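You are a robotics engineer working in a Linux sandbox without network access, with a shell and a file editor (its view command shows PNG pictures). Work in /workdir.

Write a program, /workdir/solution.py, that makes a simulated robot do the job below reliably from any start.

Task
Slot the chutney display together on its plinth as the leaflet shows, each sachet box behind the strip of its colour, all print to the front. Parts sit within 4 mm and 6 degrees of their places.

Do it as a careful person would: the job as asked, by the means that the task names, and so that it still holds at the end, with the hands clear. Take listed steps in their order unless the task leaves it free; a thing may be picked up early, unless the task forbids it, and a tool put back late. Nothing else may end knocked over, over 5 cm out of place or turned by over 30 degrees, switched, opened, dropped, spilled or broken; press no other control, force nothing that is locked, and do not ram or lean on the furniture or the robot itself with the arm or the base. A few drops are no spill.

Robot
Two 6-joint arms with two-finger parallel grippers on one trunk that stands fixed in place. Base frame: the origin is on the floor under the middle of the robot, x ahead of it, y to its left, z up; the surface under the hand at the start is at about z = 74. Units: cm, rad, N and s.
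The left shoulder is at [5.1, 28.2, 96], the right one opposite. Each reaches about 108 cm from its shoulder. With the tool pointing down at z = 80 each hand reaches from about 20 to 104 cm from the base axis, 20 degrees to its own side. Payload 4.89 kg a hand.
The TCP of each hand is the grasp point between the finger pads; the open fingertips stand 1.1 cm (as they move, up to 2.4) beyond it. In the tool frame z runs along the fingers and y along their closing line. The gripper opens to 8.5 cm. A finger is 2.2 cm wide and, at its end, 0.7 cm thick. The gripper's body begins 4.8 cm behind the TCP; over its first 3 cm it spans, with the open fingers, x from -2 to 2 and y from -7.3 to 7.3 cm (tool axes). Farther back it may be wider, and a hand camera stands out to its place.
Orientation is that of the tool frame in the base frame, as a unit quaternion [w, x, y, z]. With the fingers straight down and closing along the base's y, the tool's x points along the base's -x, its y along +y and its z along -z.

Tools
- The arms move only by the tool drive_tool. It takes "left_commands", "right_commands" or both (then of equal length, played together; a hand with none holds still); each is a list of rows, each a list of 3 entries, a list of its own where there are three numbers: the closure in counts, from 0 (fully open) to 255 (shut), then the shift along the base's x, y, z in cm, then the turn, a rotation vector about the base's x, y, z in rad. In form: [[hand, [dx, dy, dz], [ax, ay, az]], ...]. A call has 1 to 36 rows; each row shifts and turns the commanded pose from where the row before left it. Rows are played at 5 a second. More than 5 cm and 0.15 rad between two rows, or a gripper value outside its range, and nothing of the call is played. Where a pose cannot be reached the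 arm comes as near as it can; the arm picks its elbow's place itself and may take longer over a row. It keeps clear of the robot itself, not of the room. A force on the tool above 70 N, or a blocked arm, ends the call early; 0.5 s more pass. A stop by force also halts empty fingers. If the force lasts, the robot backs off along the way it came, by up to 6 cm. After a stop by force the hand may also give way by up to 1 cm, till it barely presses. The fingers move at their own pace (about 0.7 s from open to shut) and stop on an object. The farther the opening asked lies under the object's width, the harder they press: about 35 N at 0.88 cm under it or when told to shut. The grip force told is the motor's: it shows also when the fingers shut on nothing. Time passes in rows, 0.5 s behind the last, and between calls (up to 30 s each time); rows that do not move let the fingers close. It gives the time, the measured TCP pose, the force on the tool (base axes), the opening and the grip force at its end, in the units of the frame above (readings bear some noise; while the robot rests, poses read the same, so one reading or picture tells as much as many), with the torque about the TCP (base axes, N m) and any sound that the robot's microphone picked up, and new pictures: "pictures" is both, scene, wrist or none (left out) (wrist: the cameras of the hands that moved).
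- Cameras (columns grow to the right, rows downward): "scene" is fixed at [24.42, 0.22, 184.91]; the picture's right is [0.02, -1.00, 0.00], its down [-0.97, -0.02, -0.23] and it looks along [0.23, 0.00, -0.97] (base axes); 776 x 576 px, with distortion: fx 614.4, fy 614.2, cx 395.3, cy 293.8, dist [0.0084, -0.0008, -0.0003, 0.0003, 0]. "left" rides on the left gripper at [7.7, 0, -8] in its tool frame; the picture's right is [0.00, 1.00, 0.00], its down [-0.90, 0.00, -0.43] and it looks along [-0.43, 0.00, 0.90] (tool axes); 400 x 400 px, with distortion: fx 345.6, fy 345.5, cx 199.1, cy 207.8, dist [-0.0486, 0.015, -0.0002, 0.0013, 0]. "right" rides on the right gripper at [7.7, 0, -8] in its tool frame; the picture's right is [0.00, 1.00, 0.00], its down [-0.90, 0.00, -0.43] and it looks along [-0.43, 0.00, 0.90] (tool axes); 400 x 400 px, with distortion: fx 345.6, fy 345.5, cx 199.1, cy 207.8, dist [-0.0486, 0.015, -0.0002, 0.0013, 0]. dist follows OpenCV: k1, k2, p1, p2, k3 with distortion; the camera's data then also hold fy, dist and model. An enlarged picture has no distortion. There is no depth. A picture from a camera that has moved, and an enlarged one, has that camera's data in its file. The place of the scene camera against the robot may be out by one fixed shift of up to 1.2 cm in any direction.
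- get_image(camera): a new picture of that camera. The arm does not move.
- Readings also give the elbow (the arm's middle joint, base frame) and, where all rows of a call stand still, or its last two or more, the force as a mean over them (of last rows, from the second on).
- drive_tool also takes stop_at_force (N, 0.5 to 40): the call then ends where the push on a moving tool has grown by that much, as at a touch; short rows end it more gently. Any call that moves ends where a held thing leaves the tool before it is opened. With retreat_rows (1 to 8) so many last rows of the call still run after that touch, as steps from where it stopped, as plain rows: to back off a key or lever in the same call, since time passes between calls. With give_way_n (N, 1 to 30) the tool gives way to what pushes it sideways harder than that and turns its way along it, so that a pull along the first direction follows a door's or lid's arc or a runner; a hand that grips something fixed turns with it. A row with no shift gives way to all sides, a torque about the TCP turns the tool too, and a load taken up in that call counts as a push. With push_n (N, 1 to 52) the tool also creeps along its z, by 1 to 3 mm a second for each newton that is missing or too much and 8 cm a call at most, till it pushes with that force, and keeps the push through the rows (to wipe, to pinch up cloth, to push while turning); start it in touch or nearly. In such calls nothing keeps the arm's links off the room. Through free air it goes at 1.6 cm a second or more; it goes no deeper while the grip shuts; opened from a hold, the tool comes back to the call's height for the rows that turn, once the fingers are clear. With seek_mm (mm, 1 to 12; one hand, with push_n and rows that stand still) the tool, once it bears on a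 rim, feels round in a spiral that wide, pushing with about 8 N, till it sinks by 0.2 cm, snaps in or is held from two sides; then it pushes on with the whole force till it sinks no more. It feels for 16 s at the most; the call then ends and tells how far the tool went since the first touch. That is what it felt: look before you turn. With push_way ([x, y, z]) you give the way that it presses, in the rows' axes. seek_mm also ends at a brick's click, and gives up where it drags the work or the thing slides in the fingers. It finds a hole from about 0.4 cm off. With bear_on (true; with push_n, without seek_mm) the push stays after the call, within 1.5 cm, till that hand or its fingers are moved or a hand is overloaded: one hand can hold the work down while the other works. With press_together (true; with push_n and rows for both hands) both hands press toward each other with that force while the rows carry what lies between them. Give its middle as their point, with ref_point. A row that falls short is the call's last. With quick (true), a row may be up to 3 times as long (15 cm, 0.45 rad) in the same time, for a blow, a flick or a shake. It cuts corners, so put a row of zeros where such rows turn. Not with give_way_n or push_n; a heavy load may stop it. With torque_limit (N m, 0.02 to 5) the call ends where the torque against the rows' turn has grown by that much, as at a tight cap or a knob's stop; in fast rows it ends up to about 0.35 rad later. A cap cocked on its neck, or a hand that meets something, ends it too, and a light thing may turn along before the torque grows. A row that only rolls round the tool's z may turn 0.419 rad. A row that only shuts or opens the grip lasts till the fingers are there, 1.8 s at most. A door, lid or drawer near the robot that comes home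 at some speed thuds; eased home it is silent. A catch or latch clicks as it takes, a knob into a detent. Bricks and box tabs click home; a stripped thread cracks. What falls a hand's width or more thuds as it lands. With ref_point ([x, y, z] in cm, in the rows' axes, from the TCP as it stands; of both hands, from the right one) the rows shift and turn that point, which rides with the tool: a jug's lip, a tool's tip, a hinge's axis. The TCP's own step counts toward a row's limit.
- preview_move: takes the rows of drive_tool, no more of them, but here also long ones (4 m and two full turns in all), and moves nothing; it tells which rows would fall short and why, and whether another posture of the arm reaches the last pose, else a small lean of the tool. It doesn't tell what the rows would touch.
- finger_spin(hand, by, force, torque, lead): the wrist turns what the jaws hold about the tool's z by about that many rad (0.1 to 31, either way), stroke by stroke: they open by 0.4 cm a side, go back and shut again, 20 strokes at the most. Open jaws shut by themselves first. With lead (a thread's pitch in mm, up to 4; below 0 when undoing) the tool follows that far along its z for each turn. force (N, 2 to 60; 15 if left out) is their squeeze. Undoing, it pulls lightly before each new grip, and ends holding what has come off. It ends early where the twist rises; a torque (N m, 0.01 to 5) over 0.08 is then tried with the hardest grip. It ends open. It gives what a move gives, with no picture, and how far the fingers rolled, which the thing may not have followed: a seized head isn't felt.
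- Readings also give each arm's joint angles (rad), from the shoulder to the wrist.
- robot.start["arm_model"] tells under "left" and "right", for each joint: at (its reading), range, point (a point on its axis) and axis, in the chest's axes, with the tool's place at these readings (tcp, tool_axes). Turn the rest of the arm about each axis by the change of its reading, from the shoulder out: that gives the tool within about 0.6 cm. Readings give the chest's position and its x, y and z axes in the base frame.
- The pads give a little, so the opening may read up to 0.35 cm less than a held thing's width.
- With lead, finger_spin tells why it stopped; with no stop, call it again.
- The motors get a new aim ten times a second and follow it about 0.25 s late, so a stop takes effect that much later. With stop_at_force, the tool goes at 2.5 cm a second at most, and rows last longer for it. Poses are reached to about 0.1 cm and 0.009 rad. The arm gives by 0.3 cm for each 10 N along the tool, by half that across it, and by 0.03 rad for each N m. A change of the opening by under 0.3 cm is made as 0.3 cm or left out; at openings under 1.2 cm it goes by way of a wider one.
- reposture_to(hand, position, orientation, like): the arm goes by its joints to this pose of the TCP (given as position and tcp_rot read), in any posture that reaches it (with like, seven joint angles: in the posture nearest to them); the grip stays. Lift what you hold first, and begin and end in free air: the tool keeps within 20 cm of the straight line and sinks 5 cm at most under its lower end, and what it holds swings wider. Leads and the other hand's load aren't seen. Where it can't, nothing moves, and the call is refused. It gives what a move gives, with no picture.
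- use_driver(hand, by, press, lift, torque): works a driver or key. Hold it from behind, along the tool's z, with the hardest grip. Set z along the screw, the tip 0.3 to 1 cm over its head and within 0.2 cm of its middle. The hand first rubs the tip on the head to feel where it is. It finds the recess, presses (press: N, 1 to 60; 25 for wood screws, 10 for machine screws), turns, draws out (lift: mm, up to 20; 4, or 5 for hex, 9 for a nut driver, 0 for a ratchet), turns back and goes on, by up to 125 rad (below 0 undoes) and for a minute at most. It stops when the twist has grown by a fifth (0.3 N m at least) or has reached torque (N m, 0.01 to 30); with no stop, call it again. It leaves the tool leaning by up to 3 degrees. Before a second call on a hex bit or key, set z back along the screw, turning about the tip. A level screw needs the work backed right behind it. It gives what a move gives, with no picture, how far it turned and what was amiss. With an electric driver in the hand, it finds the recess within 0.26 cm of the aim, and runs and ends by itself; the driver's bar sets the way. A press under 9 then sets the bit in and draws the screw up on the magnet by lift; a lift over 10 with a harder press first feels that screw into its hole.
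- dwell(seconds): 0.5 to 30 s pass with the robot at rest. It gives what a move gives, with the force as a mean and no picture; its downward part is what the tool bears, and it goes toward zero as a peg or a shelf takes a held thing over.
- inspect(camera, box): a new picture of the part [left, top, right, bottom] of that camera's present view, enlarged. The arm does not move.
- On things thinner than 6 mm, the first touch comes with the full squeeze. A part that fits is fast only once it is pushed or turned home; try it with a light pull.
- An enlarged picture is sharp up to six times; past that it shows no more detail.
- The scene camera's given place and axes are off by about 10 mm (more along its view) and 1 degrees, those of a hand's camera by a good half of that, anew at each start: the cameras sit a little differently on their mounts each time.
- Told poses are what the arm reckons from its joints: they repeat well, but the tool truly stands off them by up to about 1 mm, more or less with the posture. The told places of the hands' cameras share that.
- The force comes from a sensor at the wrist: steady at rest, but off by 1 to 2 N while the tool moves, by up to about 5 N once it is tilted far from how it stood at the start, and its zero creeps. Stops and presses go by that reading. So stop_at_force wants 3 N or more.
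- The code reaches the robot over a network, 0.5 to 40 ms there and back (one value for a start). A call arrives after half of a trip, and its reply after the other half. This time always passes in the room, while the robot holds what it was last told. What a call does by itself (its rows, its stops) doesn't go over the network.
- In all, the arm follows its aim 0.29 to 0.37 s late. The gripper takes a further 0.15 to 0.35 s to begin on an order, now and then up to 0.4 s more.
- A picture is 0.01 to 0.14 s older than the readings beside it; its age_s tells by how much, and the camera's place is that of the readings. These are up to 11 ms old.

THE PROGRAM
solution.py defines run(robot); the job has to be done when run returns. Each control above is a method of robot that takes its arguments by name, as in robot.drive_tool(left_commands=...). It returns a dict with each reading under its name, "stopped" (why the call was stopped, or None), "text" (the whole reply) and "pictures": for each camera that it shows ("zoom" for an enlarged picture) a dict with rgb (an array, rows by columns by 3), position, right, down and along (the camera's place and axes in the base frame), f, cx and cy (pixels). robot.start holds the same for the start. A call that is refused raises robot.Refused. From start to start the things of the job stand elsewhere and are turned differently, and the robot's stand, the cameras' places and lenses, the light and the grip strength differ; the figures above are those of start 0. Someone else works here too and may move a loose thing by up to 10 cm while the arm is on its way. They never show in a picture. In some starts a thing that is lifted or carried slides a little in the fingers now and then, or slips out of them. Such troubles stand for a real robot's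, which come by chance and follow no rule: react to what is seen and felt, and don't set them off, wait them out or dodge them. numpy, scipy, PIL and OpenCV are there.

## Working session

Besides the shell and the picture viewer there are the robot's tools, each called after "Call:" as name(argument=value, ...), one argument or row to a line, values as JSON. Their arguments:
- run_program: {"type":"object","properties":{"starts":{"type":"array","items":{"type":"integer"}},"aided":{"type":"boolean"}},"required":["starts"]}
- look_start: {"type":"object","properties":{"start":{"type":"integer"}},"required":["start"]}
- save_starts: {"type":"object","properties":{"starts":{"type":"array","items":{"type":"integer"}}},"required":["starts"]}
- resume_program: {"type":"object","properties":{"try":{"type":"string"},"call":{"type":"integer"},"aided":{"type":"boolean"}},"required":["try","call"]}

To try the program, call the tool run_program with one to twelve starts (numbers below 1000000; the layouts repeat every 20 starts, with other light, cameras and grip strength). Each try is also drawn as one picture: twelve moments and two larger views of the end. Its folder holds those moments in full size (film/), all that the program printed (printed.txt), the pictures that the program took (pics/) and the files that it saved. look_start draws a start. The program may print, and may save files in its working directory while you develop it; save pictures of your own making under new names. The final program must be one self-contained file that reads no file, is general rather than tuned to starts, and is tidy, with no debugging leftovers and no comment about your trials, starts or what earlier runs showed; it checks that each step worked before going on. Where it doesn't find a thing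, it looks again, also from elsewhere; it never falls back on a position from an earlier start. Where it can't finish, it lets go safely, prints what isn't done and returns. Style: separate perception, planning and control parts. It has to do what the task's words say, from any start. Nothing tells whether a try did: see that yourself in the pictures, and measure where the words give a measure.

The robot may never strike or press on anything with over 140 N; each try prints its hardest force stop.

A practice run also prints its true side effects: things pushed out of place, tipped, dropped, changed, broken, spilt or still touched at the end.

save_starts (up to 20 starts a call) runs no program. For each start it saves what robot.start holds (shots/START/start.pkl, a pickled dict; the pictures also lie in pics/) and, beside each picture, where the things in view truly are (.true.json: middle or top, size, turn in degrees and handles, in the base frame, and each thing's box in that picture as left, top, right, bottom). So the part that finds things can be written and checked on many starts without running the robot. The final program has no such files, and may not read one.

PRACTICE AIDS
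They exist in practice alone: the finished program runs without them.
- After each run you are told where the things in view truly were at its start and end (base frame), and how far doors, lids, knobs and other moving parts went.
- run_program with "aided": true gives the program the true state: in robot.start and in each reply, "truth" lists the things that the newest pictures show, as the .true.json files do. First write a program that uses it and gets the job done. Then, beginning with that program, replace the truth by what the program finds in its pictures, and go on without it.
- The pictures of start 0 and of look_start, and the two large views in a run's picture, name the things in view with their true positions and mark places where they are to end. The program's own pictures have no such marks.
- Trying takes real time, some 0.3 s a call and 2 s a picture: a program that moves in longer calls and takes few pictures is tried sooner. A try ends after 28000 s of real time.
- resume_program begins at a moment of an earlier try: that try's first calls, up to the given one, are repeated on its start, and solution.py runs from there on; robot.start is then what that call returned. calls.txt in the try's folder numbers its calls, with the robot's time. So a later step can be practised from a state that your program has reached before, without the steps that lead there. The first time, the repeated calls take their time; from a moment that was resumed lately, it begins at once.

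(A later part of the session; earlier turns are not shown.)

```bash
cd /workdir && cat src/00_head.py src/10_geometry.py src/20_kit.py
```

```text
"""Slots the chutney display together on its plinth.

The file has these parts:
  geometry    rigid transforms and extruded solids
  kit         the shapes of the parts, and their places as the leaflet shows them
  perception  finding parts in the hand cameras' pictures and fitting their edges
  planning    grasps, viewpoints and routes
  control     the two arms
  job         the leaflet's steps, each of them checked

Lengths are in cm, angles in rad and forces in N. A pose is a 4 x 4 matrix.
"""
import contextlib
import functools
import itertools
from dataclasses import dataclass

import cv2
import numpy as np
from scipy.spatial.transform import Rotation


# ======================================================================================
# Geometry
# ======================================================================================

UP = np.array([0.0, 0.0, 1.0])


def unit(vector):
    return np.asarray(vector, float) / np.linalg.norm(vector)


def wrap(angle):
    return (angle + np.pi) % (2 * np.pi) - np.pi


def pose(position=(0, 0, 0), turn=(0, 0, 0)):
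    """The pose with this position and this rotation vector."""
    T = np.eye(4)
    T[:3, :3] = Rotation.from_rotvec(turn).as_matrix()
    T[:3, 3] = position
    return T


def pose_from_axes(position, x, y, z):
    T = np.eye(4)
    T[:3] = np.column_stack([x, y, z, position])
    return T


def upright(x, y, z, yaw=0.0):
    return pose((x, y, z), (0, 0, yaw))


def inverse(T):
    inv = np.eye(4)
    inv[:3, :3] = T[:3, :3].T
    inv[:3, 3] = -T[:3, :3].T @ T[:3, 3]
    return inv


def apply(T, points):
    return np.asarray(points, float) @ T[:3, :3].T + T[:3, 3]


def turn_of(T):
    return Rotation.from_matrix(T[:3, :3]).as_rotvec()


def yaw_of(T):
    return np.arctan2(T[1, 0], T[0, 0])


def lean_of(T):
    return np.arccos(np.clip(T[2, 2], -1, 1))


def shifted(T, shift):
    """The pose moved along the base's axes."""
    return pose(shift) @ T


def raised(T, height):
    return shifted(T, height * UP)


def difference(A, B):
    """Shift and turn that lead from pose A to pose B, in A's axes."""
    D = inverse(A) @ B
    return np.r_[D[:3, 3], turn_of(D)]


def rectangle(a0, a1, b0, b1):
    return [(a0, b0), (a1, b0), (a1, b1), (a0, b1)]


class Prism:
    """A flat outline, extruded along one axis from low to high.

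    The outline's two coordinates are the other two axes, in their order.
    """

    CELL = 0.04
    SKIN = 0.2  # what is this near to a point does not hide it

    def __init__(self, outline, axis, low, high):
        self.axis, self.low, self.high = axis, low, high
        self.plane = [k for k in range(3) if k != axis]
        ring = np.array(outline, float)
        self.ring = ring if cv2.contourArea(ring.astype(np.float32), oriented=True) > 0 else ring[::-1]
        self.origin = ring.min(0)
        self.lower = self._lift(self.origin, low)
        self.upper = self._lift(ring.max(0), high)
        cells = np.round((ring - self.origin) / self.CELL).astype(np.int32)
        mask = np.zeros(cells.max(0)[::-1] + 1, np.uint8)
        cv2.fillPoly(mask, [cells], 1)
        self.mask = cv2.erode(mask, np.ones((5, 5), np.uint8), borderValue=0).astype(bool)

    def _lift(self, flat, level):
        point = np.zeros(3)
        point[self.plane] = flat
        point[self.axis] = level
        return point

    def edges(self):
        """Yields each edge's two ends and the outward normals of the faces that meet there."""
        cap = self._lift((0, 0), 1)
        sides = np.roll(self.ring, -1, axis=0) - self.ring
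        normals = [self._lift(unit((b, -a)), 0) for a, b in sides]
        for k, (corner, side) in enumerate(zip(self.ring, sides)):
            for level, normal in ((self.low, -cap), (self.high, cap)):
                yield self._lift(corner, level), self._lift(corner + side, level), normal, normals[k]
            yield self._lift(corner, self.low), self._lift(corner, self.high), normals[k - 1], normals[k]

    def patches(self, spacing):
        """Yields patches that tile the surface: the middle of each, and its outward normal times its area."""
        counts = np.ceil((self.upper - self.lower) / spacing)
        cell = (self.upper - self.lower) / counts
        *across, levels = (self.lower[k] + (np.arange(counts[k]) + 0.5) * cell[k] for k in self.plane + [self.axis])
        for flat in itertools.product(*across):
            if cv2.pointPolygonTest(self.ring.astype(np.float32), flat, False) > 0:
                for level, sign in ((self.low, -1), (self.high, 1)):
                    yield self._lift(flat, level), self._lift((0, 0), sign * cell[self.plane].prod())
        for corner, side in zip(self.ring, np.roll(self.ring, -1, axis=0) - self.ring):
            count = int(np.ceil(np.linalg.norm(side) / spacing))
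            area = self._lift((side[1], -side[0]), 0) * cell[self.axis] / count
            for k, level in itertools.product(range(count), levels):
                yield self._lift(corner + side * (k + 0.5) / count, level), area

    def hides(self, points, eye):
        """For each point, whether the solid lies between it and the eye."""
        rays = eye - points
        rays[np.abs(rays) < 1e-9] = 1e-9
        t0 = (self.lower + self.CELL - points) / rays
        t1 = (self.upper - self.CELL - points) / rays
        enter = np.maximum(np.minimum(t0, t1).max(1), self.SKIN / np.linalg.norm(rays, axis=1))
        leave = np.minimum(np.maximum(t0, t1).min(1), 1)
        hidden = leave > enter
        if hidden.any():
            t = enter[hidden, None] + (leave - enter)[hidden, None] * np.linspace(0, 1, 24)
            along = points[hidden, None] + t[..., None] * rays[hidden, None]
            cells = np.round((along[..., self.plane] - self.origin) / self.CELL).astype(int)
            hidden[hidden] = self.mask[cells[..., 1], cells[..., 0]].any(1)
        return hidden

    def distance(self, points):
        """How far each point lies outside the solid; 0 for points within it."""
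        flat, ring = points[:, self.plane], self.ring
        sides = np.roll(ring, -1, axis=0) - ring
        offsets = flat[:, None] - ring
        share = np.clip((offsets * sides).sum(2) / (sides ** 2).sum(1), 0, 1)
        across = np.linalg.norm(offsets - share[..., None] * sides, axis=2).min(1)
        cells = np.clip(np.round((flat - self.origin) / self.CELL).astype(int), 0, np.array(self.mask.shape[::-1]) - 1)
        across[self.mask[cells[:, 1], cells[:, 0]]] = 0
        level = points[:, self.axis]
        return np.hypot(across, np.maximum(0, np.maximum(self.low - level, level - self.high)))


class Shape:
    """Prisms, with points strung along their edges.

    marks are further edges on their faces. paint tells, from x, y and z, where the part surely shows
    its colour, whichever way its print faces; the anchor is such a point near the top. coat tells where
    it does once that way is known. print_area is the printed rectangle (x and z ranges) of the face towards -y.
    """

    def __init__(self, prisms, spacing=0.5, marks=(), paint=lambda x, y, z: z > -1, coat=None, anchor=None,
                 print_area=None):
        self.prisms, self.paint, self.coat, self.print_area = prisms, paint, coat, print_area
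        self.lower = np.min([prism.lower for prism in prisms], axis=0)
        self.upper = np.max([prism.upper for prism in prisms], axis=0)
        self.centre = (self.lower + self.upper) / 2
        self.radius = np.linalg.norm(self.upper - self.centre)
        self.thickness = min((prism.upper - prism.lower).min() for prism in prisms)
        self.corners = np.array(list(itertools.product(*zip(self.lower, self.upper))))
        self.anchor = np.array(anchor or (*self.centre[:2], self.upper[2]), float)
        rows = []
        for a, b, first, second in itertools.chain(marks, *(prism.edges() for prism in prisms)):
            length = np.linalg.norm(b - a)
            if length > 0.3:
                count = max(1, round(length / spacing))
                for k in range(count):
                    rows.append((a + (b - a) * (k + 0.5) / count, (b - a) / length, first, second))
        self.points, self.tangents, *normals = np.array(rows).transpose(1, 0, 2)
        self.painted = paint(*self.points.T)
        self.normals = np.array(normals)
        self.rims = self.points - 0.15 * self.normals[::-1]  # by each point, one on either face

    def hides(self, points, eye):
        return np.any([prism.hides(points, eye) for prism in self.prisms], axis=0)

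    def distance(self, points):
        return np.min([prism.distance(points) for prism in self.prisms], axis=0)


def block(x, y, z):
    """A cuboid, given by its ranges along the three axes."""
    return Prism(rectangle(*x, *y), 2, *z)


def gap(first, at, second, other_at):
    """The least distance between two shapes at these poses."""
    T = inverse(other_at) @ at
    apart = np.linalg.norm(apply(T, first.centre) - second.centre) - first.radius - second.radius
    if apart > 3:
        return apart
    return min(second.distance(apply(T, first.points)).min(), first.distance(apply(inverse(T), second.points)).min())


# ======================================================================================
# The kit
# ======================================================================================
# A part's frame has its origin in the middle of its foot, x along its length and z up.
# Print faces -y. So in the plinth's frame x runs to the onlooker's right and y to the back.

BOARD = 0.5                      # thickness of ribs, treads, strips and header
SLOT, CHAMFER = 0.6, 0.12        # of the grooves, notches and holes that take them
PLINTH_TOP = 2.5
GROOVE_FLOOR = 0.5
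RIB_PLACES = (-7.5, 0.0, 7.5)    # along the plinth's x
STEP_FRONTS = (-9.9, -3.9, 2.1)  # along a rib
STEP_HEIGHTS = (5.9, 10.4, 14.9)
NOTCH_BEHIND, NOTCH_DEPTH = 0.9, 1.5
TAB_BEHIND = 3.6
POST_MIDDLE, POST_TOP, POST_NOTCH_DEPTH = 9.0, 18.9, 2.0
STRIP_SLOT, HEADER_SLOT = 2.1, 2.0
FLAG_HOLE = (12.0, -6.0)
STAND_PITCH = 5.0                # between the slots of the stand in which the boards come
STAND_SLOTS = STAND_PITCH * np.arange(-3, 4)
STAND_TOP = 2.0


def notch(middle, level, depth):
    """A stretch of outline with a notch whose mouth is chamfered; depth is signed."""
    left, right, inner = middle - SLOT / 2, middle + SLOT / 2, level + np.sign(depth) * CHAMFER
    return [(left - CHAMFER, level), (left, inner), (left, level + depth),
            (right, level + depth), (right, inner), (right + CHAMFER, level)]


def rib_shape():
    outline = [(9.9, 0), (-9.9, 0)]
    for front, height in zip(STEP_FRONTS, STEP_HEIGHTS):
        tab = front + TAB_BEHIND
        outline += [(front, height)] + notch(front + NOTCH_BEHIND, height, -NOTCH_DEPTH)
        outline += [(tab - 0.9, height), (tab - 0.9, height + 0.35), (tab - 0.75, height + 0.5),
                    (tab + 0.75, height + 0.5), (tab + 0.9, height + 0.35), (tab + 0.9, height),
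                    (front + 6, height)]
    outline += [(8.1, POST_TOP)] + notch(POST_MIDDLE, POST_TOP, -POST_NOTCH_DEPTH) + [(9.9, POST_TOP)]
    return Shape([Prism(outline, 1, -BOARD / 2, BOARD / 2)], anchor=(4.2, 0, 14.6))


def slotted_shape(height, slot, print_from, corner=0.0):
    outline = [(-10.5, 0)] + [p for x in RIB_PLACES for p in notch(x, 0, slot)] + [(10.5, 0)]
    if corner:
        outline += [(10.5, height - corner), (10.5 - corner, height),
                    (corner - 10.5, height), (-10.5, height - corner)]
    else:
        outline += [(10.5, height), (-10.5, height)]
    return Shape([Prism(outline, 1, -BOARD / 2, BOARD / 2)], print_area=(-8.5, 8.5, print_from, height - 0.7))


def throats(holes, top):
    """The edges that show of chamfered holes in a level face. Each hole is (x, y, width, length)."""
    rings = [rectangle(x - width / 2, x + width / 2, y - length / 2, y + length / 2) for x, y, width, length in holes]
    return [(np.r_[ring[k - 1], top - CHAMFER], np.r_[ring[k], top - CHAMFER], UP, UP)
            for ring in rings for k in range(4)]


def tread_shape():
    marks = throats([(x, 0, SLOT, 1.9) for x in RIB_PLACES], BOARD)
    return Shape([block((-10, 10), (-2.3, 2.3), (0, BOARD))], marks=marks, anchor=(1.5, 0, BOARD))


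def box_shape(depth, height):
    foot, top = 2.8 - height / 2, 2.8 + height / 2
    carton = block((-7.5, 7.5), (-depth / 2, depth / 2), (foot, top))
    return Shape([carton], paint=lambda x, y, z: z > top - 0.1, print_area=(-6.5, 6.5, 2.5, 5.0),
                 coat=lambda x, y, z: (np.abs(x) < 7.45) & ((y > 0.05 - depth / 2) | (z < 1.7)))


def plinth_shape():
    marks = throats([(x, 0, SLOT, 19.9) for x in RIB_PLACES] + [(*FLAG_HOLE, 0.9, 0.9)], PLINTH_TOP)
    return Shape([block((-13.5, 13.5), (-10.8, 10.8), (0, PLINTH_TOP))], 0.7, marks,
                 paint=lambda x, y, z: z > 2, anchor=(2, 0, PLINTH_TOP))


def stand_shape():
    marks = throats([(0, y, 21.2, SLOT) for y in STAND_SLOTS], STAND_TOP)
    return Shape([block((-11.5, 11.5), (-16.5, 16.5), (0, STAND_TOP))], 0.7, marks)


def flag_shape():
    angles = np.arange(24) * np.pi / 12
    radii = np.where(np.arange(24) % 2, 2.7, 3.4)
    star = np.column_stack([radii * np.sin(angles), 18.0 + radii * np.cos(angles)])
    return Shape([Prism(star, 1, -0.7, -0.4), block((-0.4, 0.4), (-0.4, 0.4), (0, 18.4))],
                 paint=lambda x, y, z: y < -0.41,
                 anchor=(0, -0.55, 20.2), print_area=(-1.8, 1.8, 17.0, 19.0))


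PLINTH = plinth_shape()
RIB = rib_shape()
TREAD = tread_shape()
STRIP = slotted_shape(6.0, STRIP_SLOT, print_from=3.0)
HEADER = slotted_shape(13.0, HEADER_SLOT, print_from=7.0, corner=1.5)
BOX = box_shape(2.8, 5.6)
SQUEEZED_BOX, FLATTENED_BOX = box_shape(2.66, 5.6), box_shape(2.8, 5.06)  # the carton gives in the grip
FLAG = flag_shape()
STAND = stand_shape()


@dataclass(frozen=True, eq=False)
class Kind:
    """What is common to parts of one shape, and how they are handled."""
    shape: Shape
    rest: float       # height of its foot over the table where it is stored
    sunk: float       # how much of it a holder or its own shadow hides there
    grip: tuple       # where the fingertips go; a negative x is mirrored to the side away from the camera
    width: float      # between the pads
    squeeze: float    # how far under that width the fingers are sent
    slack: float      # and how far over it to let go
    entry: float      # how high over its place it may first touch the display
    push: float       # the force at which setting it down is stopped

    def squeeze_across(self, width):
        """The squeeze for a grip of any width. A carton gives the more, the wider the grip."""
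        return self.squeeze + (0.16 * (width - self.width) if self.shape is BOX else 0)


RIBS = Kind(RIB, 0.6, 1.5, (3.3, 0, 11.6), BOARD, BOARD, 0.9, 2.0, 12)
TREADS = Kind(TREAD, 1.4, 0.0, (-2.2, 0, -0.4), 4.6, 0.45, 0.9, 0.6, 9)
STRIPS = Kind(STRIP, 0.6, 1.5, (0, 0, 4.55), BOARD, BOARD, 0.9, 3.6, 10)
BOXES = Kind(BOX, 0.0, 0.1, (0, 0, 3.9), 2.8, 0.35, 0.4, 2.3, 5)
HEADERS = Kind(HEADER, 0.6, 1.5, (0, 0, 9.7), BOARD, BOARD, 0.9, 4.0, 10)
FLAGS = Kind(FLAG, 0.55, 2.5, (0, -0.15, 15.8), 1.1, 0.9, 2.2, 2.0, 8)


@dataclass(frozen=True, eq=False)
class Part:
    name: str
    kind: Kind
    colour: str
    place: np.ndarray  # in the plinth's frame

    def looks_like(self, body):
        return body.shape is self.kind.shape and body.colour == self.colour


def leaflet_steps():
    """The parts in the leaflet's order."""
    tiers = [(name, colour, front, GROOVE_FLOOR + height) for name, colour, front, height
             in zip(("lowest", "middle", "top"), ("orange", "green", "purple"), STEP_FRONTS, STEP_HEIGHTS)]
    parts = [Part(f"{name} rib", RIBS, "gold", upright(x, 0, GROOVE_FLOOR, np.pi / 2))
             for name, x in zip(("left", "middle", "right"), RIB_PLACES)]
    parts += [Part(f"{name} tread", TREADS, "cream", upright(0, y + TAB_BEHIND, z)) for name, _, y, z in tiers]
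    parts += [Part(f"{colour} strip", STRIPS, colour, upright(0, y + NOTCH_BEHIND, z - NOTCH_DEPTH - STRIP_SLOT))
              for _, colour, y, z in tiers]
    parts += [Part(f"{colour} box", BOXES, colour, upright(0, y + TAB_BEHIND, z + BOARD)) for _, colour, y, z in tiers]
    header_foot = GROOVE_FLOOR + POST_TOP - POST_NOTCH_DEPTH - HEADER_SLOT
    parts.append(Part("header", HEADERS, "red", upright(0, POST_MIDDLE, header_foot)))
    parts.append(Part("flag", FLAGS, "yellow", upright(*FLAG_HOLE, GROOVE_FLOOR)))
    return parts


PARTS = leaflet_steps()
HALF_TURN = upright(0, 0, 0, np.pi)
```

```bash
cd /workdir && cat src/30_perception.py
```

```text
# ======================================================================================
# Perception
# ======================================================================================

# Ranges of hue (degrees) and saturation, once the table top is balanced to grey.
COLOURS = {
    "maroon": (-6, 18, 0.26, 0.56),
    "red": (-4, 14, 0.50, 1.1),
    "orange": (17, 30, 0.57, 1.1),
    "gold": (35, 52, 0.58, 1.1),
    "yellow": (43, 60, 0.66, 1.1),
    "green": (72, 155, 0.20, 1.1),
    "purple": (275, 345, 0.15, 1.1),
    "cream": (22, 62, 0.085, 0.27),
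    "wood": (24, 44, 0.26, 0.58),
}
MIN_CONTRAST = 0.06
PIXEL_NOISE = 0.8


def table_tint(rgb):
    """The commonest nearly grey colour in a picture of the table."""
    pixels = rgb[::4, ::4].reshape(-1, 3) + 1.0
    pixels = pixels[(pixels.min(1) > 40) & (pixels.max(1) < 250)]
    chroma = np.log(pixels / pixels[:, [1]])
    middle = np.array([-0.05, 0.0, 0.1])
    for radius in (0.25, 0.15, 0.1, 0.07):
        distance = np.linalg.norm(chroma - middle, axis=1)
        middle = np.median(chroma[distance <= max(radius, np.percentile(distance, 5))], axis=0)
    return np.exp(middle)


def colour_likeness(hsv, colour):
    hue_from, hue_to, sat_from, sat_to = COLOURS[colour]
    hue, saturation, value = cv2.split(hsv)
    hue_off = np.abs((hue - (hue_from + hue_to) / 2 + 180) % 360 - 180) - (hue_to - hue_from) / 2
    sat_off = np.maximum((sat_from - saturation) / (0.3 * sat_from), (saturation - sat_to) / 0.1)
    return np.clip(0.5 - hue_off / 8, 0, 1) * np.clip(0.5 - sat_off, 0, 1) * np.clip(value / 8 - 1, 0, 1)


def sample(image, pixels):
    """The image's values at an array (rows, columns, 2) of pixels."""
    pixels = pixels.astype(np.float32)
    return cv2.remap(image, pixels[..., 0], pixels[..., 1], cv2.INTER_CUBIC, borderMode=cv2.BORDER_REPLICATE)


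def disc(radius):
    return cv2.getStructuringElement(cv2.MORPH_ELLIPSE, (2 * radius + 1,) * 2)


class Joint:
    """One link in a chain of poses. With a spread (3 shifts, 3 turns) a fit may change it."""

    def __init__(self, T, spread=None):
        self.T = T.copy()
        self.loosen(spread)

    def loosen(self, spread):
        """Takes the present value as what is expected, give or take the spread."""
        self.prior = self.T.copy()
        self.spread = None if spread is None else np.maximum(np.array(spread, float), 1e-5)


def chain_pose(chain):
    T = np.eye(4)
    for joint in chain:
        T = T @ joint.T
    return T


class Body:
    """A shape of one colour at the end of a chain of poses. A holder may hide its foot."""

    def __init__(self, shape, colour, *chain, sunk=0.0):
        self.shape, self.colour, self.chain = shape, colour, chain
        self.exposed = shape.points[:, 2] > sunk if sunk else np.ones(len(shape.points), bool)

    @property
    def pose(self):
        return chain_pose(self.chain)

    @property
    def centre(self):
        return apply(self.pose, self.shape.centre)

    @property
    def corners(self):
        return apply(self.pose, self.shape.corners)


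class View:
    """A picture of a hand camera. Its chain is the told pose and the error of the mount.

    The screens are the robot's own parts that may stand in the picture. Without a tint, the
    camera's colour cast is taken from the picture itself.
    """

    def __init__(self, picture, mount, screens=(), tint=None):
        self.focal = np.array([picture["f"], picture.get("fy", picture["f"])])
        self.middle = np.array([picture["cx"], picture["cy"]])
        self.lens = np.array([[self.focal[0], 0, self.middle[0]], [0, self.focal[1], self.middle[1]], [0, 0, 1]])
        told = pose_from_axes(*(picture[key] for key in ("position", "right", "down", "along")))
        self.chain = (Joint(pose(told[:3, 3], turn_of(told))), mount)
        self.screens = list(screens)
        self.tint = table_tint(picture["rgb"]) if tint is None else tint
        image = cv2.GaussianBlur(picture["rgb"].astype(np.float32), (0, 0), 0.6) / np.float32(self.tint)
        self.size = np.array(image.shape[1::-1])
        if "dist" in picture:
            maps = cv2.initUndistortRectifyMap(self.lens, np.array(picture["dist"], float), None, self.lens,
                                               image.shape[1::-1], cv2.CV_32FC1)
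            image = np.maximum(sample(image, np.dstack(maps)), 0)
        self.image = image
        self.hsv = cv2.cvtColor(cv2.GaussianBlur(image, (0, 0), 0.7), cv2.COLOR_RGB2HSV)
        self._likeness = {}

    @property
    def pose(self):
        return chain_pose(self.chain)

    @property
    def eye(self):
        return self.pose[:3, 3]

    def project(self, points):
        """Pixels of points in the base frame."""
        local = apply(inverse(self.pose), points)
        return self.middle + self.focal * local[..., :2] / np.maximum(local[..., 2:], 0.1)

    def cast(self, pixels, height):
        """The points at this height that the pixels show."""
        rays = np.column_stack([(pixels - self.middle) / self.focal, np.ones(len(pixels))]) @ self.pose[:3, :3].T
        return self.eye + rays * (height - self.eye[2]) / np.minimum(rays[:, 2:], -0.05)

    def frames(self, pixels, margin=3):
        return np.all((pixels > margin) & (pixels < self.size - 1 - margin), axis=-1)

    def sees(self, points, bodies=()):
        """Which points are in the picture with neither a gripper nor one of the bodies before them."""
        seen = self.frames(self.project(points))
        for body in list(bodies) + self.screens:
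            if seen.any():
                back = inverse(body.pose)
                seen[seen] = ~body.shape.hides(apply(back, points[seen]), apply(back, self.eye))
        return seen

    def likeness(self, colour):
        """How well each pixel fits the colour, from 0 to 1."""
        if colour not in self._likeness:
            self._likeness[colour] = colour_likeness(self.hsv, colour)
        return self._likeness[colour]


def facing_edges(shape, eye, focal, reach=0.5):
    """Which edge points face an eye given in the shape's frame, which are on the outline, and which show paint."""
    to_eye = eye - shape.points
    distance = np.linalg.norm(to_eye, axis=1)
    to_eye /= distance[:, None]
    facing = (shape.normals * to_eye).sum(2)
    outline = facing.min(0) <= 0
    keep = (facing.max(0) > 0) & (np.abs((shape.tangents * to_eye).sum(1)) < 0.96)
    # A crease is left out where the outline lies within a search's reach of it, in pixels.
    keep &= outline | (facing.min(0) * shape.thickness * focal / distance > reach + 1)
    return keep, outline, shape.painted & np.any((facing > 0) & shape.paint(*shape.rims.T).T, axis=0)


class Matches:
    """A body's visible edge points in one view, each paired with an edge found in the picture."""

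    STEP = 0.5

    def __init__(self, view, body, scene, reach):
        self.view, self.body = view, body
        shape, T = body.shape, body.pose
        points = apply(T, shape.points)
        keep, outline, painted = facing_edges(shape, apply(inverse(T), view.eye), view.focal[0], reach)
        keep &= body.exposed
        keep[keep] = view.sees(points[keep], [body] + [other for other in scene if other is not body])
        self.count = int(keep.sum())
        self.local = shape.points[keep]
        self.found = np.zeros(self.count, bool)
        self.pixels = view.project(points[keep])
        along, outward = (view.project(apply(T, self.local + 0.05 * way[keep])) - self.pixels
                          for way in (shape.tangents, shape.normals.sum(0)))
        along /= np.maximum(np.linalg.norm(along, axis=1, keepdims=True), 1e-9)
        self.normals = along[:, ::-1] * (1, -1)
        self.normals[(self.normals * outward).sum(1) < 0] *= -1
        if self.count:
            self._find_edges(along, outline[keep, None], painted[keep, None], reach)

    def _find_edges(self, along, outline, painted, reach):
        offsets = np.arange(-reach - 1.5, reach + 1.6, self.STEP)
        line = self.pixels[:, None] + offsets[:, None] * self.normals[:, None]
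        profile = np.mean([sample(self.view.image, line + k * along[:, None]) for k in (-1.2, 0, 1.2)], axis=0)
        change = profile[:, 4:] - profile[:, :-4]
        slope = np.linalg.norm(change, axis=2) / (profile.mean(axis=(1, 2))[:, None] + 30)
        before, peak, after = slope[:, :-2], slope[:, 1:-1], slope[:, 2:]
        offsets, line = offsets[3:-3], line[:, 3:-3]
        inside, outside = (np.clip(sample(self.view.likeness(self.body.colour), line + k * self.normals[:, None]), 0, 1)
                           for k in (-2.2, 2.2))
        possible = ~painted | (np.where(outline, inside, np.maximum(inside, outside)) > 0.15)
        typical = np.where(outline, inside * (1 - outside), np.minimum(inside, outside))
        merit = peak / (peak + 0.2) * (0.5 + typical) * np.exp(-(offsets / reach) ** 2)
        merit *= possible & (peak >= before) & (peak > after) & (peak > MIN_CONTRAST)
        best = merit.argmax(1)
        at = np.arange(self.count), best
        self.found = merit[at] > 0
        bend = np.minimum(before[at] - 2 * peak[at] + after[at], -1e-9)
        offset = offsets[best] + self.STEP * np.clip((before[at] - after[at]) / (2 * bend), -0.5, 0.5)
        self.pixels = self.pixels + offset[:, None] * self.normals
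        self.trust = np.where(self.found, peak[at] / (peak[at] + 0.1), 0)

    def misfit(self, points=None):
        """How many pixels each edge point lies off its edge."""
        points = apply(self.body.pose, self.local) if points is None else points
        return ((self.view.project(points) - self.pixels) * self.normals).sum(1)

    @property
    def hits(self):
        pixels_per_cm = self.view.focal[0] / np.linalg.norm(apply(self.body.pose, self.local) - self.view.eye, axis=1)
        return int((self.found & (np.abs(self.misfit()) < np.maximum(1.2, 0.07 * pixels_per_cm))).sum())

    def equations(self, columns, scale):
        """Normal equations for the free joints, with outliers weighed down."""
        points = apply(self.body.pose, self.local)
        misfit = self.misfit(points)
        slope = np.column_stack([(self.misfit(points + 0.01 * e) - misfit) / 0.01 for e in np.eye(3)])
        J = np.zeros((self.count, 6 * len(columns)))
        for chain, sign in ((self.body.chain, 1), (self.view.chain, -1)):
            for k, joint in enumerate(chain):
                if joint in columns:
                    F = chain_pose(chain[:k + 1])
                    turning = np.cross(points - F[:3, 3], slope)
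                    J[:, columns[joint]] += sign * np.hstack([slope @ F[:3, :3], turning @ F[:3, :3]])
        weight = self.trust / (1 + (misfit / scale) ** 2) ** 2 / PIXEL_NOISE ** 2
        return J.T @ (J * weight[:, None]), J.T @ (misfit * weight)


def fit(views, bodies, scene=(), reaches=(4, 3, 2, 2), only=None):
    """Moves all free joints, or only the one, so that the bodies' edges lie on those in the views.

    Each round looks for edges within its reach, in pixels. The scene holds further bodies that
    may hide them. Returns the last round's matches.
    """
    chains = [thing.chain for thing in list(views) + list(bodies)]
    free = dict.fromkeys(joint for chain in chains for joint in chain
                         if joint.spread is not None and only in (None, joint))
    columns = {joint: slice(6 * k, 6 * k + 6) for k, joint in enumerate(free)}
    scene = list(dict.fromkeys(list(bodies) + list(scene)))
    for reach in reaches:
        matches = [Matches(view, body, scene, reach) for view in views for body in bodies]
        for _ in range(3 if free else 0):
            H = np.diag(np.concatenate([joint.spread ** -2 for joint in free]))
            g = H @ np.concatenate([difference(joint.prior, joint.T) for joint in free])
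            for match in matches:
                if match.count:
                    dH, dg = match.equations(columns, 0.6 * reach)
                    H, g = H + dH, g + dg
            step = -np.linalg.solve(H, g)
            for joint, column in columns.items():
                joint.T = joint.T @ pose(*step[column].reshape(2, 3))
    return matches


def support(matches, *bodies, view=None):
    """The share of the bodies' visible edge points that lie on edges, and their number."""
    own = [match for match in matches if match.body in bodies and view in (None, match.view)]
    hits = sum(match.hits for match in own)
    return hits / max(1, sum(match.count for match in own)), hits


def follow_slide(views, body, scene):
    """Fits a body that may have slid or turned on the second joint of its chain. The first view shows it best."""
    joint, start = body.chain[1], body.chain[1].T
    results = []
    for turn in (None, 0, 0.2, -0.2, 0.45, -0.45):
        joint.T = start @ pose(turn=(0, turn or 0, 0))
        if turn is not None:
            fit(views[:1], [body], scene, (22, 16, 12, 9), only=joint)
            fit(views, [body], scene, (14, 10), only=joint)
        matches = fit(views, [body], scene, (7, 5, 3, 2), only=joint)
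        results.append((support(matches, body)[0], joint.T))
        if results[-1][0] > 0.85:
            break
    if len(results) > 1: log("   hypotheses", np.array([r[0] for r in results]))  #DEV
    joint.T = max(results, key=lambda result: result[0])[1]


def fit_with_display(views, body, display, scene):
    """Fits the display and a body by it, first each alone and then both together."""
    fit(views, display, scene + [body], (7, 5, 3))
    follow_slide(views, body, scene)
    return fit(views, display + [body], scene, (4, 3, 2, 2))


def edge_maps(view, colour, slack):
    """For 8 directions, how near each pixel is to an edge of that direction beside the colour."""
    image = np.log(cv2.GaussianBlur(view.image, (0, 0), 0.8) + 25)
    gx, gy = (cv2.Sobel(image, cv2.CV_32F, *order) / 8 for order in ((1, 0), (0, 1)))
    xx, yy, xy = (gx * gx).sum(2), (gy * gy).sum(2), (gx * gy).sum(2)
    direction = np.arctan2(2 * xy, xx - yy) / 2
    strength = np.clip(np.sqrt(xx + yy) / 0.05 - 0.3, 0, 1) * cv2.dilate(view.likeness(colour), disc(3))
    maps = []
    for k in range(8):
        response = cv2.GaussianBlur(strength * np.cos(direction - k * np.pi / 8) ** 12, (0, 0), 1.0)
        graded = (cv2.dilate(response, disc(slack)) + cv2.dilate(response, disc(slack // 2))) / 2
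        maps.append(np.pad(graded, 1))
    return np.array(maps, np.float32)


def candidates(view, pattern, slack=5, count=8):
    """Likely poses of a body that lies like the pattern, anywhere and turned any way."""
    shape, colour, rest = pattern.shape, pattern.colour, pattern.pose
    anchor = apply(rest, shape.anchor)
    mask = cv2.morphologyEx((view.likeness(colour) > 0.4).astype(np.uint8), cv2.MORPH_OPEN, disc(1))
    spots = view.cast(np.argwhere(cv2.dilate(mask, disc(2))[::2, ::2])[:, ::-1] * 2.0, anchor[2])
    pitch = 0.12 * slack
    spots = np.unique(np.round(spots[:, :2] / pitch), axis=0) * pitch
    spots = spots[np.linalg.norm(spots - view.eye[:2], axis=1) < 55]
    maps = edge_maps(view, colour, slack)
    camera = view.lens @ inverse(view.pose)[:3]
    tiles = np.floor(spots / 10)
    found = []
    for tile in np.unique(tiles, axis=0):
        group = spots[(tiles == tile).all(1)]
        middle = group.mean(0)
        moves = ((group - middle) @ camera[:, :2].T).astype(np.float32)
        for yaw in np.arange(-np.pi, np.pi, 0.014 * slack):
            T = upright(*middle, 0, yaw) @ shifted(rest, (-anchor[0], -anchor[1], 0))
            keep = facing_edges(shape, apply(inverse(T), view.eye), view.focal[0])[0]
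            keep = np.flatnonzero(keep & shape.painted & pattern.exposed)
            keep = keep[np.linspace(0, len(keep) - 1, 60).astype(int)]
            points = apply(T, shape.points[keep])
            along = view.project(points + 0.05 * shape.tangents[keep] @ T[:3, :3].T) - view.project(points)
            bins = np.round(np.arctan2(-along[:, 0], along[:, 1]) * 8 / np.pi).astype(int) % 8
            rays = moves[:, None] + (points @ camera[:, :3].T + camera[:, 3]).astype(np.float32)
            pixels = np.clip(rays[..., :2] / np.maximum(rays[..., 2:], 1) + 1.5, 0, view.size + 1).astype(int)
            scores = maps[bins, pixels[..., 1], pixels[..., 0]].mean(1)
            for best in np.argsort(-scores)[:3]:
                found.append((scores[best], shifted(T, (*(group[best] - middle), 0))))
    poses = []
    for score, T in sorted(found, key=lambda entry: -entry[0]):
        if score < 0.2 or len(poses) == count:
            break
        if not any(same_spot(shape, T, other, 1.2) for other in poses):
            poses.append(T)
    return poses


def same_spot(shape, first, second, margin):
    """Whether the shape fills the same room at both poses, whichever way round."""
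    a, b = apply(first, shape.corners), apply(second, shape.corners)
    if shape is RIB:
        return np.linalg.norm(a - b, axis=1).max() < margin
    return np.linalg.norm(a[:, None] - b, axis=2).min(1).max() < margin


def coverage(view, body, scene, paint=None):
    """The share of the body's visible painted surface near its edges that has its colour."""
    shape = body.shape
    facing = ((apply(inverse(body.pose), view.eye) - shape.rims) * shape.normals).sum(2) > 0
    points = apply(body.pose, shape.rims[facing & (paint or shape.paint)(*shape.rims.T).T & body.exposed])
    points = points[view.sees(points, set(scene) | {body})]
    if not len(points):
        return 0.0
    return float(np.mean(sample(cv2.dilate(view.likeness(body.colour), disc(1)), view.project(points)[None]) > 0.3))


def print_share(view, body, scene):
    """The share of print on the long face that the view sees, and whether that is the face towards -y.

    None where the view shows too little of either face.
    """
    x0, x1, z0, z1 = body.shape.print_area
    eye = apply(inverse(body.pose), view.eye) - (0, 0, (z0 + z1) / 2)
    front = eye[1] < 0
    face = body.shape.prisms[0]
    x, z = np.meshgrid(np.linspace(x0, x1, 90), np.linspace(z0, z1, 14))
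    y = face.lower[1] if front else face.upper[1]
    points = apply(body.pose, np.column_stack([x.ravel(), np.full(x.size, y), z.ravel()]))
    seen = view.sees(points, scene)
    if abs(eye[1]) < 0.22 * np.linalg.norm(eye) or seen.mean() < 0.4:
        return None
    colours = np.log(np.maximum(sample(view.image, view.project(points[seen])[None])[0], 0) + 10)
    chroma = colours - colours.mean(1, keepdims=True)
    plain = np.median(chroma, axis=0)
    odd = np.linalg.norm(chroma - plain, axis=1) > 0.05 + 0.3 * np.linalg.norm(plain)
    return float(odd.mean()), front


def lies_loose(shape):
    """How far a first guess at the pose of a part that stands somewhere may be out."""
    lean = 0.002 if shape in (TREAD, BOX) else 0.04 if shape is FLAG else 0.02
    return [1.0, 1.0, 0.08, lean, 0.02 if shape is FLAG else 0.002, 0.1]


def confirmed(views, matches, body, scene):
    """Whether each view bears the fitted body out by its edges and its colour."""
    for view in views:
        share, hits = support(matches, body, view=view)
        if share < 0.6 or hits < 15 or coverage(view, body, scene) < 0.72:
            return False
    return True


def well_shown(view, body):
    """Whether most of the body is in the picture, and more of it than an edge."""
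    shape = body.shape
    eye = unit(apply(inverse(body.pose), view.eye) - shape.centre)
    size = shape.upper - shape.lower
    breadth = np.abs(eye) @ (size.prod() / size) / size.max()
    return breadth > 1.2 and view.sees(apply(body.pose, shape.points[shape.painted])).mean() > 0.75


def stored(part, T):
    """A loose body of this part's sort in its holder."""
    return Body(part.kind.shape, part.colour, Joint(T, lies_loose(part.kind.shape)), sunk=part.kind.sunk)


def held(part, tool, in_hand):
    """The part as a body between the pads, where it may slide and swing."""
    slide = (0.5, 0.015, 0.5, 0.03 if part.kind is TREADS else 0.006, 0.05, 0.005)
    shape = part.kind.shape
    if shape is BOX:
        shape = SQUEEZED_BOX if abs(in_hand[1, 1]) > 0.5 else FLATTENED_BOX
    return Body(shape, part.colour, Joint(tool), Joint(np.eye(4), slide), Joint(in_hand))


def find(view, wanted, table, scene):
    """The bodies that the view shows and that are not in the scene yet, the clearest first.

    wanted lists parts, each with how many of its sort there are at the most.
    """
    guesses = {stored(part, T): most for part, most in wanted
               for T in candidates(view, stored(part, upright(0, 0, table + part.kind.rest)), count=8 * most)}
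    found, rating = [], {}
    while True:
        known = list(scene) + found
        for guess in list(guesses):
            if guess not in rating:
                matches = fit([view], [guess], known, (7, 5, 3, 2))
                share, hits = support(matches, guess)
                good = hits > 35 and well_shown(view, guess) and confirmed([view], matches, guess, known)
                rating[guess] = share * (1 - 10 / hits) if good else 0
            alike = sum(other.shape is guess.shape and other.colour == guess.colour for other in found)
            if alike >= guesses[guess] or any(overlaps(guess, other) for other in known):
                del guesses[guess]
        best = max(guesses, key=rating.get, default=None)
        if best is None or rating[best] < 0.68:
            return found
        found.append(best)
        rating = {guess: rating[guess] for guess in guesses if np.linalg.norm(guess.centre - best.centre) > 20}


def overlaps(first, second):
    """Whether two bodies claim the same room."""
    if np.linalg.norm(first.centre - second.centre) > first.shape.radius + second.shape.radius:
        return False
    points = apply(inverse(second.pose) @ first.pose, first.shape.points)
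    return np.mean(second.shape.distance(points) < 0.6) > 0.15


def face_plinth_forward(views, plinth):
    """Turns the plinth's pose round if its flag hole shows at the opposite corner."""
    holes = np.array([[apply(plinth.pose @ turn, (FLAG_HOLE[0] + dx, FLAG_HOLE[1], PLINTH_TOP - 0.1))
                       for dx in (0, -2.2)] for turn in (np.eye(4), HALF_TURN)])
    darkening = np.zeros(2)
    for view in views:
        brightness = sample(view.hsv[..., 2], view.project(holes))
        darkening += view.sees(holes[:, 0]) * (1 - brightness[:, 0] / np.maximum(brightness[:, 1], 1))
    log("   hole", darkening)  #DEV
    if darkening[1] > darkening[0]:
        plinth.chain[0].T = plinth.pose @ HALF_TURN


def calibrate(views, mount, plinth):
    """Fits a camera's mount and the plinth to views from all round, the last of them from close by.

    Returns whether they agree.
    """
    mount.loosen([0.8, 0.8, 1.5, 0.02, 0.02, 0.02])
    plinth.chain[0].loosen([2, 2, 0.5, 0.0005, 0.0005, 0.1])
    fit(views[:-1], [plinth], reaches=(30, 24, 18, 14, 10, 8, 6, 4, 3))
    for view in views:
        view.chain[0].loosen([0.04] * 3 + [0.0008] * 3)
    matches = fit(views, [plinth], reaches=(8, 5, 3, 2, 2))
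    dump("calibrate", views[-1:], matches); log("   support", ["%.2f/%d" % support(matches, plinth, view=v) for v in views], [pose6(inverse(v.chain[0].prior) @ v.chain[0].T)[:19] for v in views])  #DEV
    agreed = all(support(matches, plinth, view=view)[0] > 0.65 for view in views)
    mount.loosen(None)
    face_plinth_forward(views, plinth)
    return agreed


def find_plinth(view, table):
    """The plinth as a camera that is not calibrated yet shows it, or None."""
    rated = []
    for T in candidates(view, Body(PLINTH, "maroon", Joint(upright(0, 0, table))), slack=9, count=4):
        guess = Body(PLINTH, "maroon", Joint(T, [2, 2, 2, 0.02, 0.02, 0.1]))
        share, hits = support(fit([view], [guess], reaches=(16, 12, 8, 5, 3, 2)), guess)
        if share > 0.7 and hits > 150:
            rated.append((share * hits, guess.pose))
    if not rated:
        return None
    T = max(rated, key=lambda entry: entry[0])[1]
    return Body(PLINTH, "maroon", Joint(upright(*T[:2, 3], table, yaw_of(T))))


def follow_display(view, display):
    """Moves the display, plinth first, to where the view shows it. Returns whether it does show it."""
    joint = display[0].chain[0]
    rated = [(0.7, False, joint.T)]
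    for T in candidates(view, display[0], slack=9, count=6):
        joint.T = T if T[:3, 0] @ rated[0][2][:3, 0] > 0 else T @ HALF_TURN
        joint.loosen([2, 2, 0.05, 0.0005, 0.0005, 0.1])
        share, hits = support(fit([view], display, reaches=(16, 12, 8, 5, 3, 2), only=joint), *display)
        rated.append((share * (hits > 150), True, joint.T))
    _, found, joint.T = max(rated, key=lambda entry: entry[0])
    return found


def refit(views, bodies, scene, reaches):
    """Measures loose bodies anew. Returns those that the views bear out; the others keep their poses."""
    for body in bodies:
        body.chain[0].loosen(lies_loose(body.shape))
    matches = fit(views, bodies, scene, reaches)
    dump("refit", views, matches); log("   support", ["%.2f/%d/%.2f" % (*support(matches, b, view=v), coverage(v, b, scene)) for b in bodies for v in views])  #DEV
    found = [body for body in bodies if confirmed(views, matches, body, scene)]
    for body in bodies:
        if body not in found:
            body.chain[0].T = body.chain[0].prior
    return found


def face_print_forward(view, body, scene):
    """Turns the body's pose round if its print is on the face towards +y. Returns whether it could tell."""
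    seen = print_share(view, body, scene)
    log("   print", seen)  #DEV
    if seen is None:
        return False
    share, front = seen
    if (share > 0.04) != front and body.shape is not FLAG:
        body.chain[0].T = body.pose @ HALF_TURN
    return True


def sits(body, place):
    """Whether the body is at the place, well within what the job allows.

    The flag goes by its foot. A squeezed box shows its height less well than the rest.
    """
    shape, T = body.shape, inverse(place) @ body.pose
    height = 0.6 if shape is SQUEEZED_BOX else 0.28
    foot = shape.points[shape.points[:, 2] < 0.01]
    middle = foot.mean(0) if shape is FLAG else shape.centre
    return (np.linalg.norm((apply(T, middle) - middle)[:2]) < 0.3
            and np.abs(apply(T, foot)[:, 2]).max() < height and np.linalg.norm(turn_of(T)) < np.radians(4))
```

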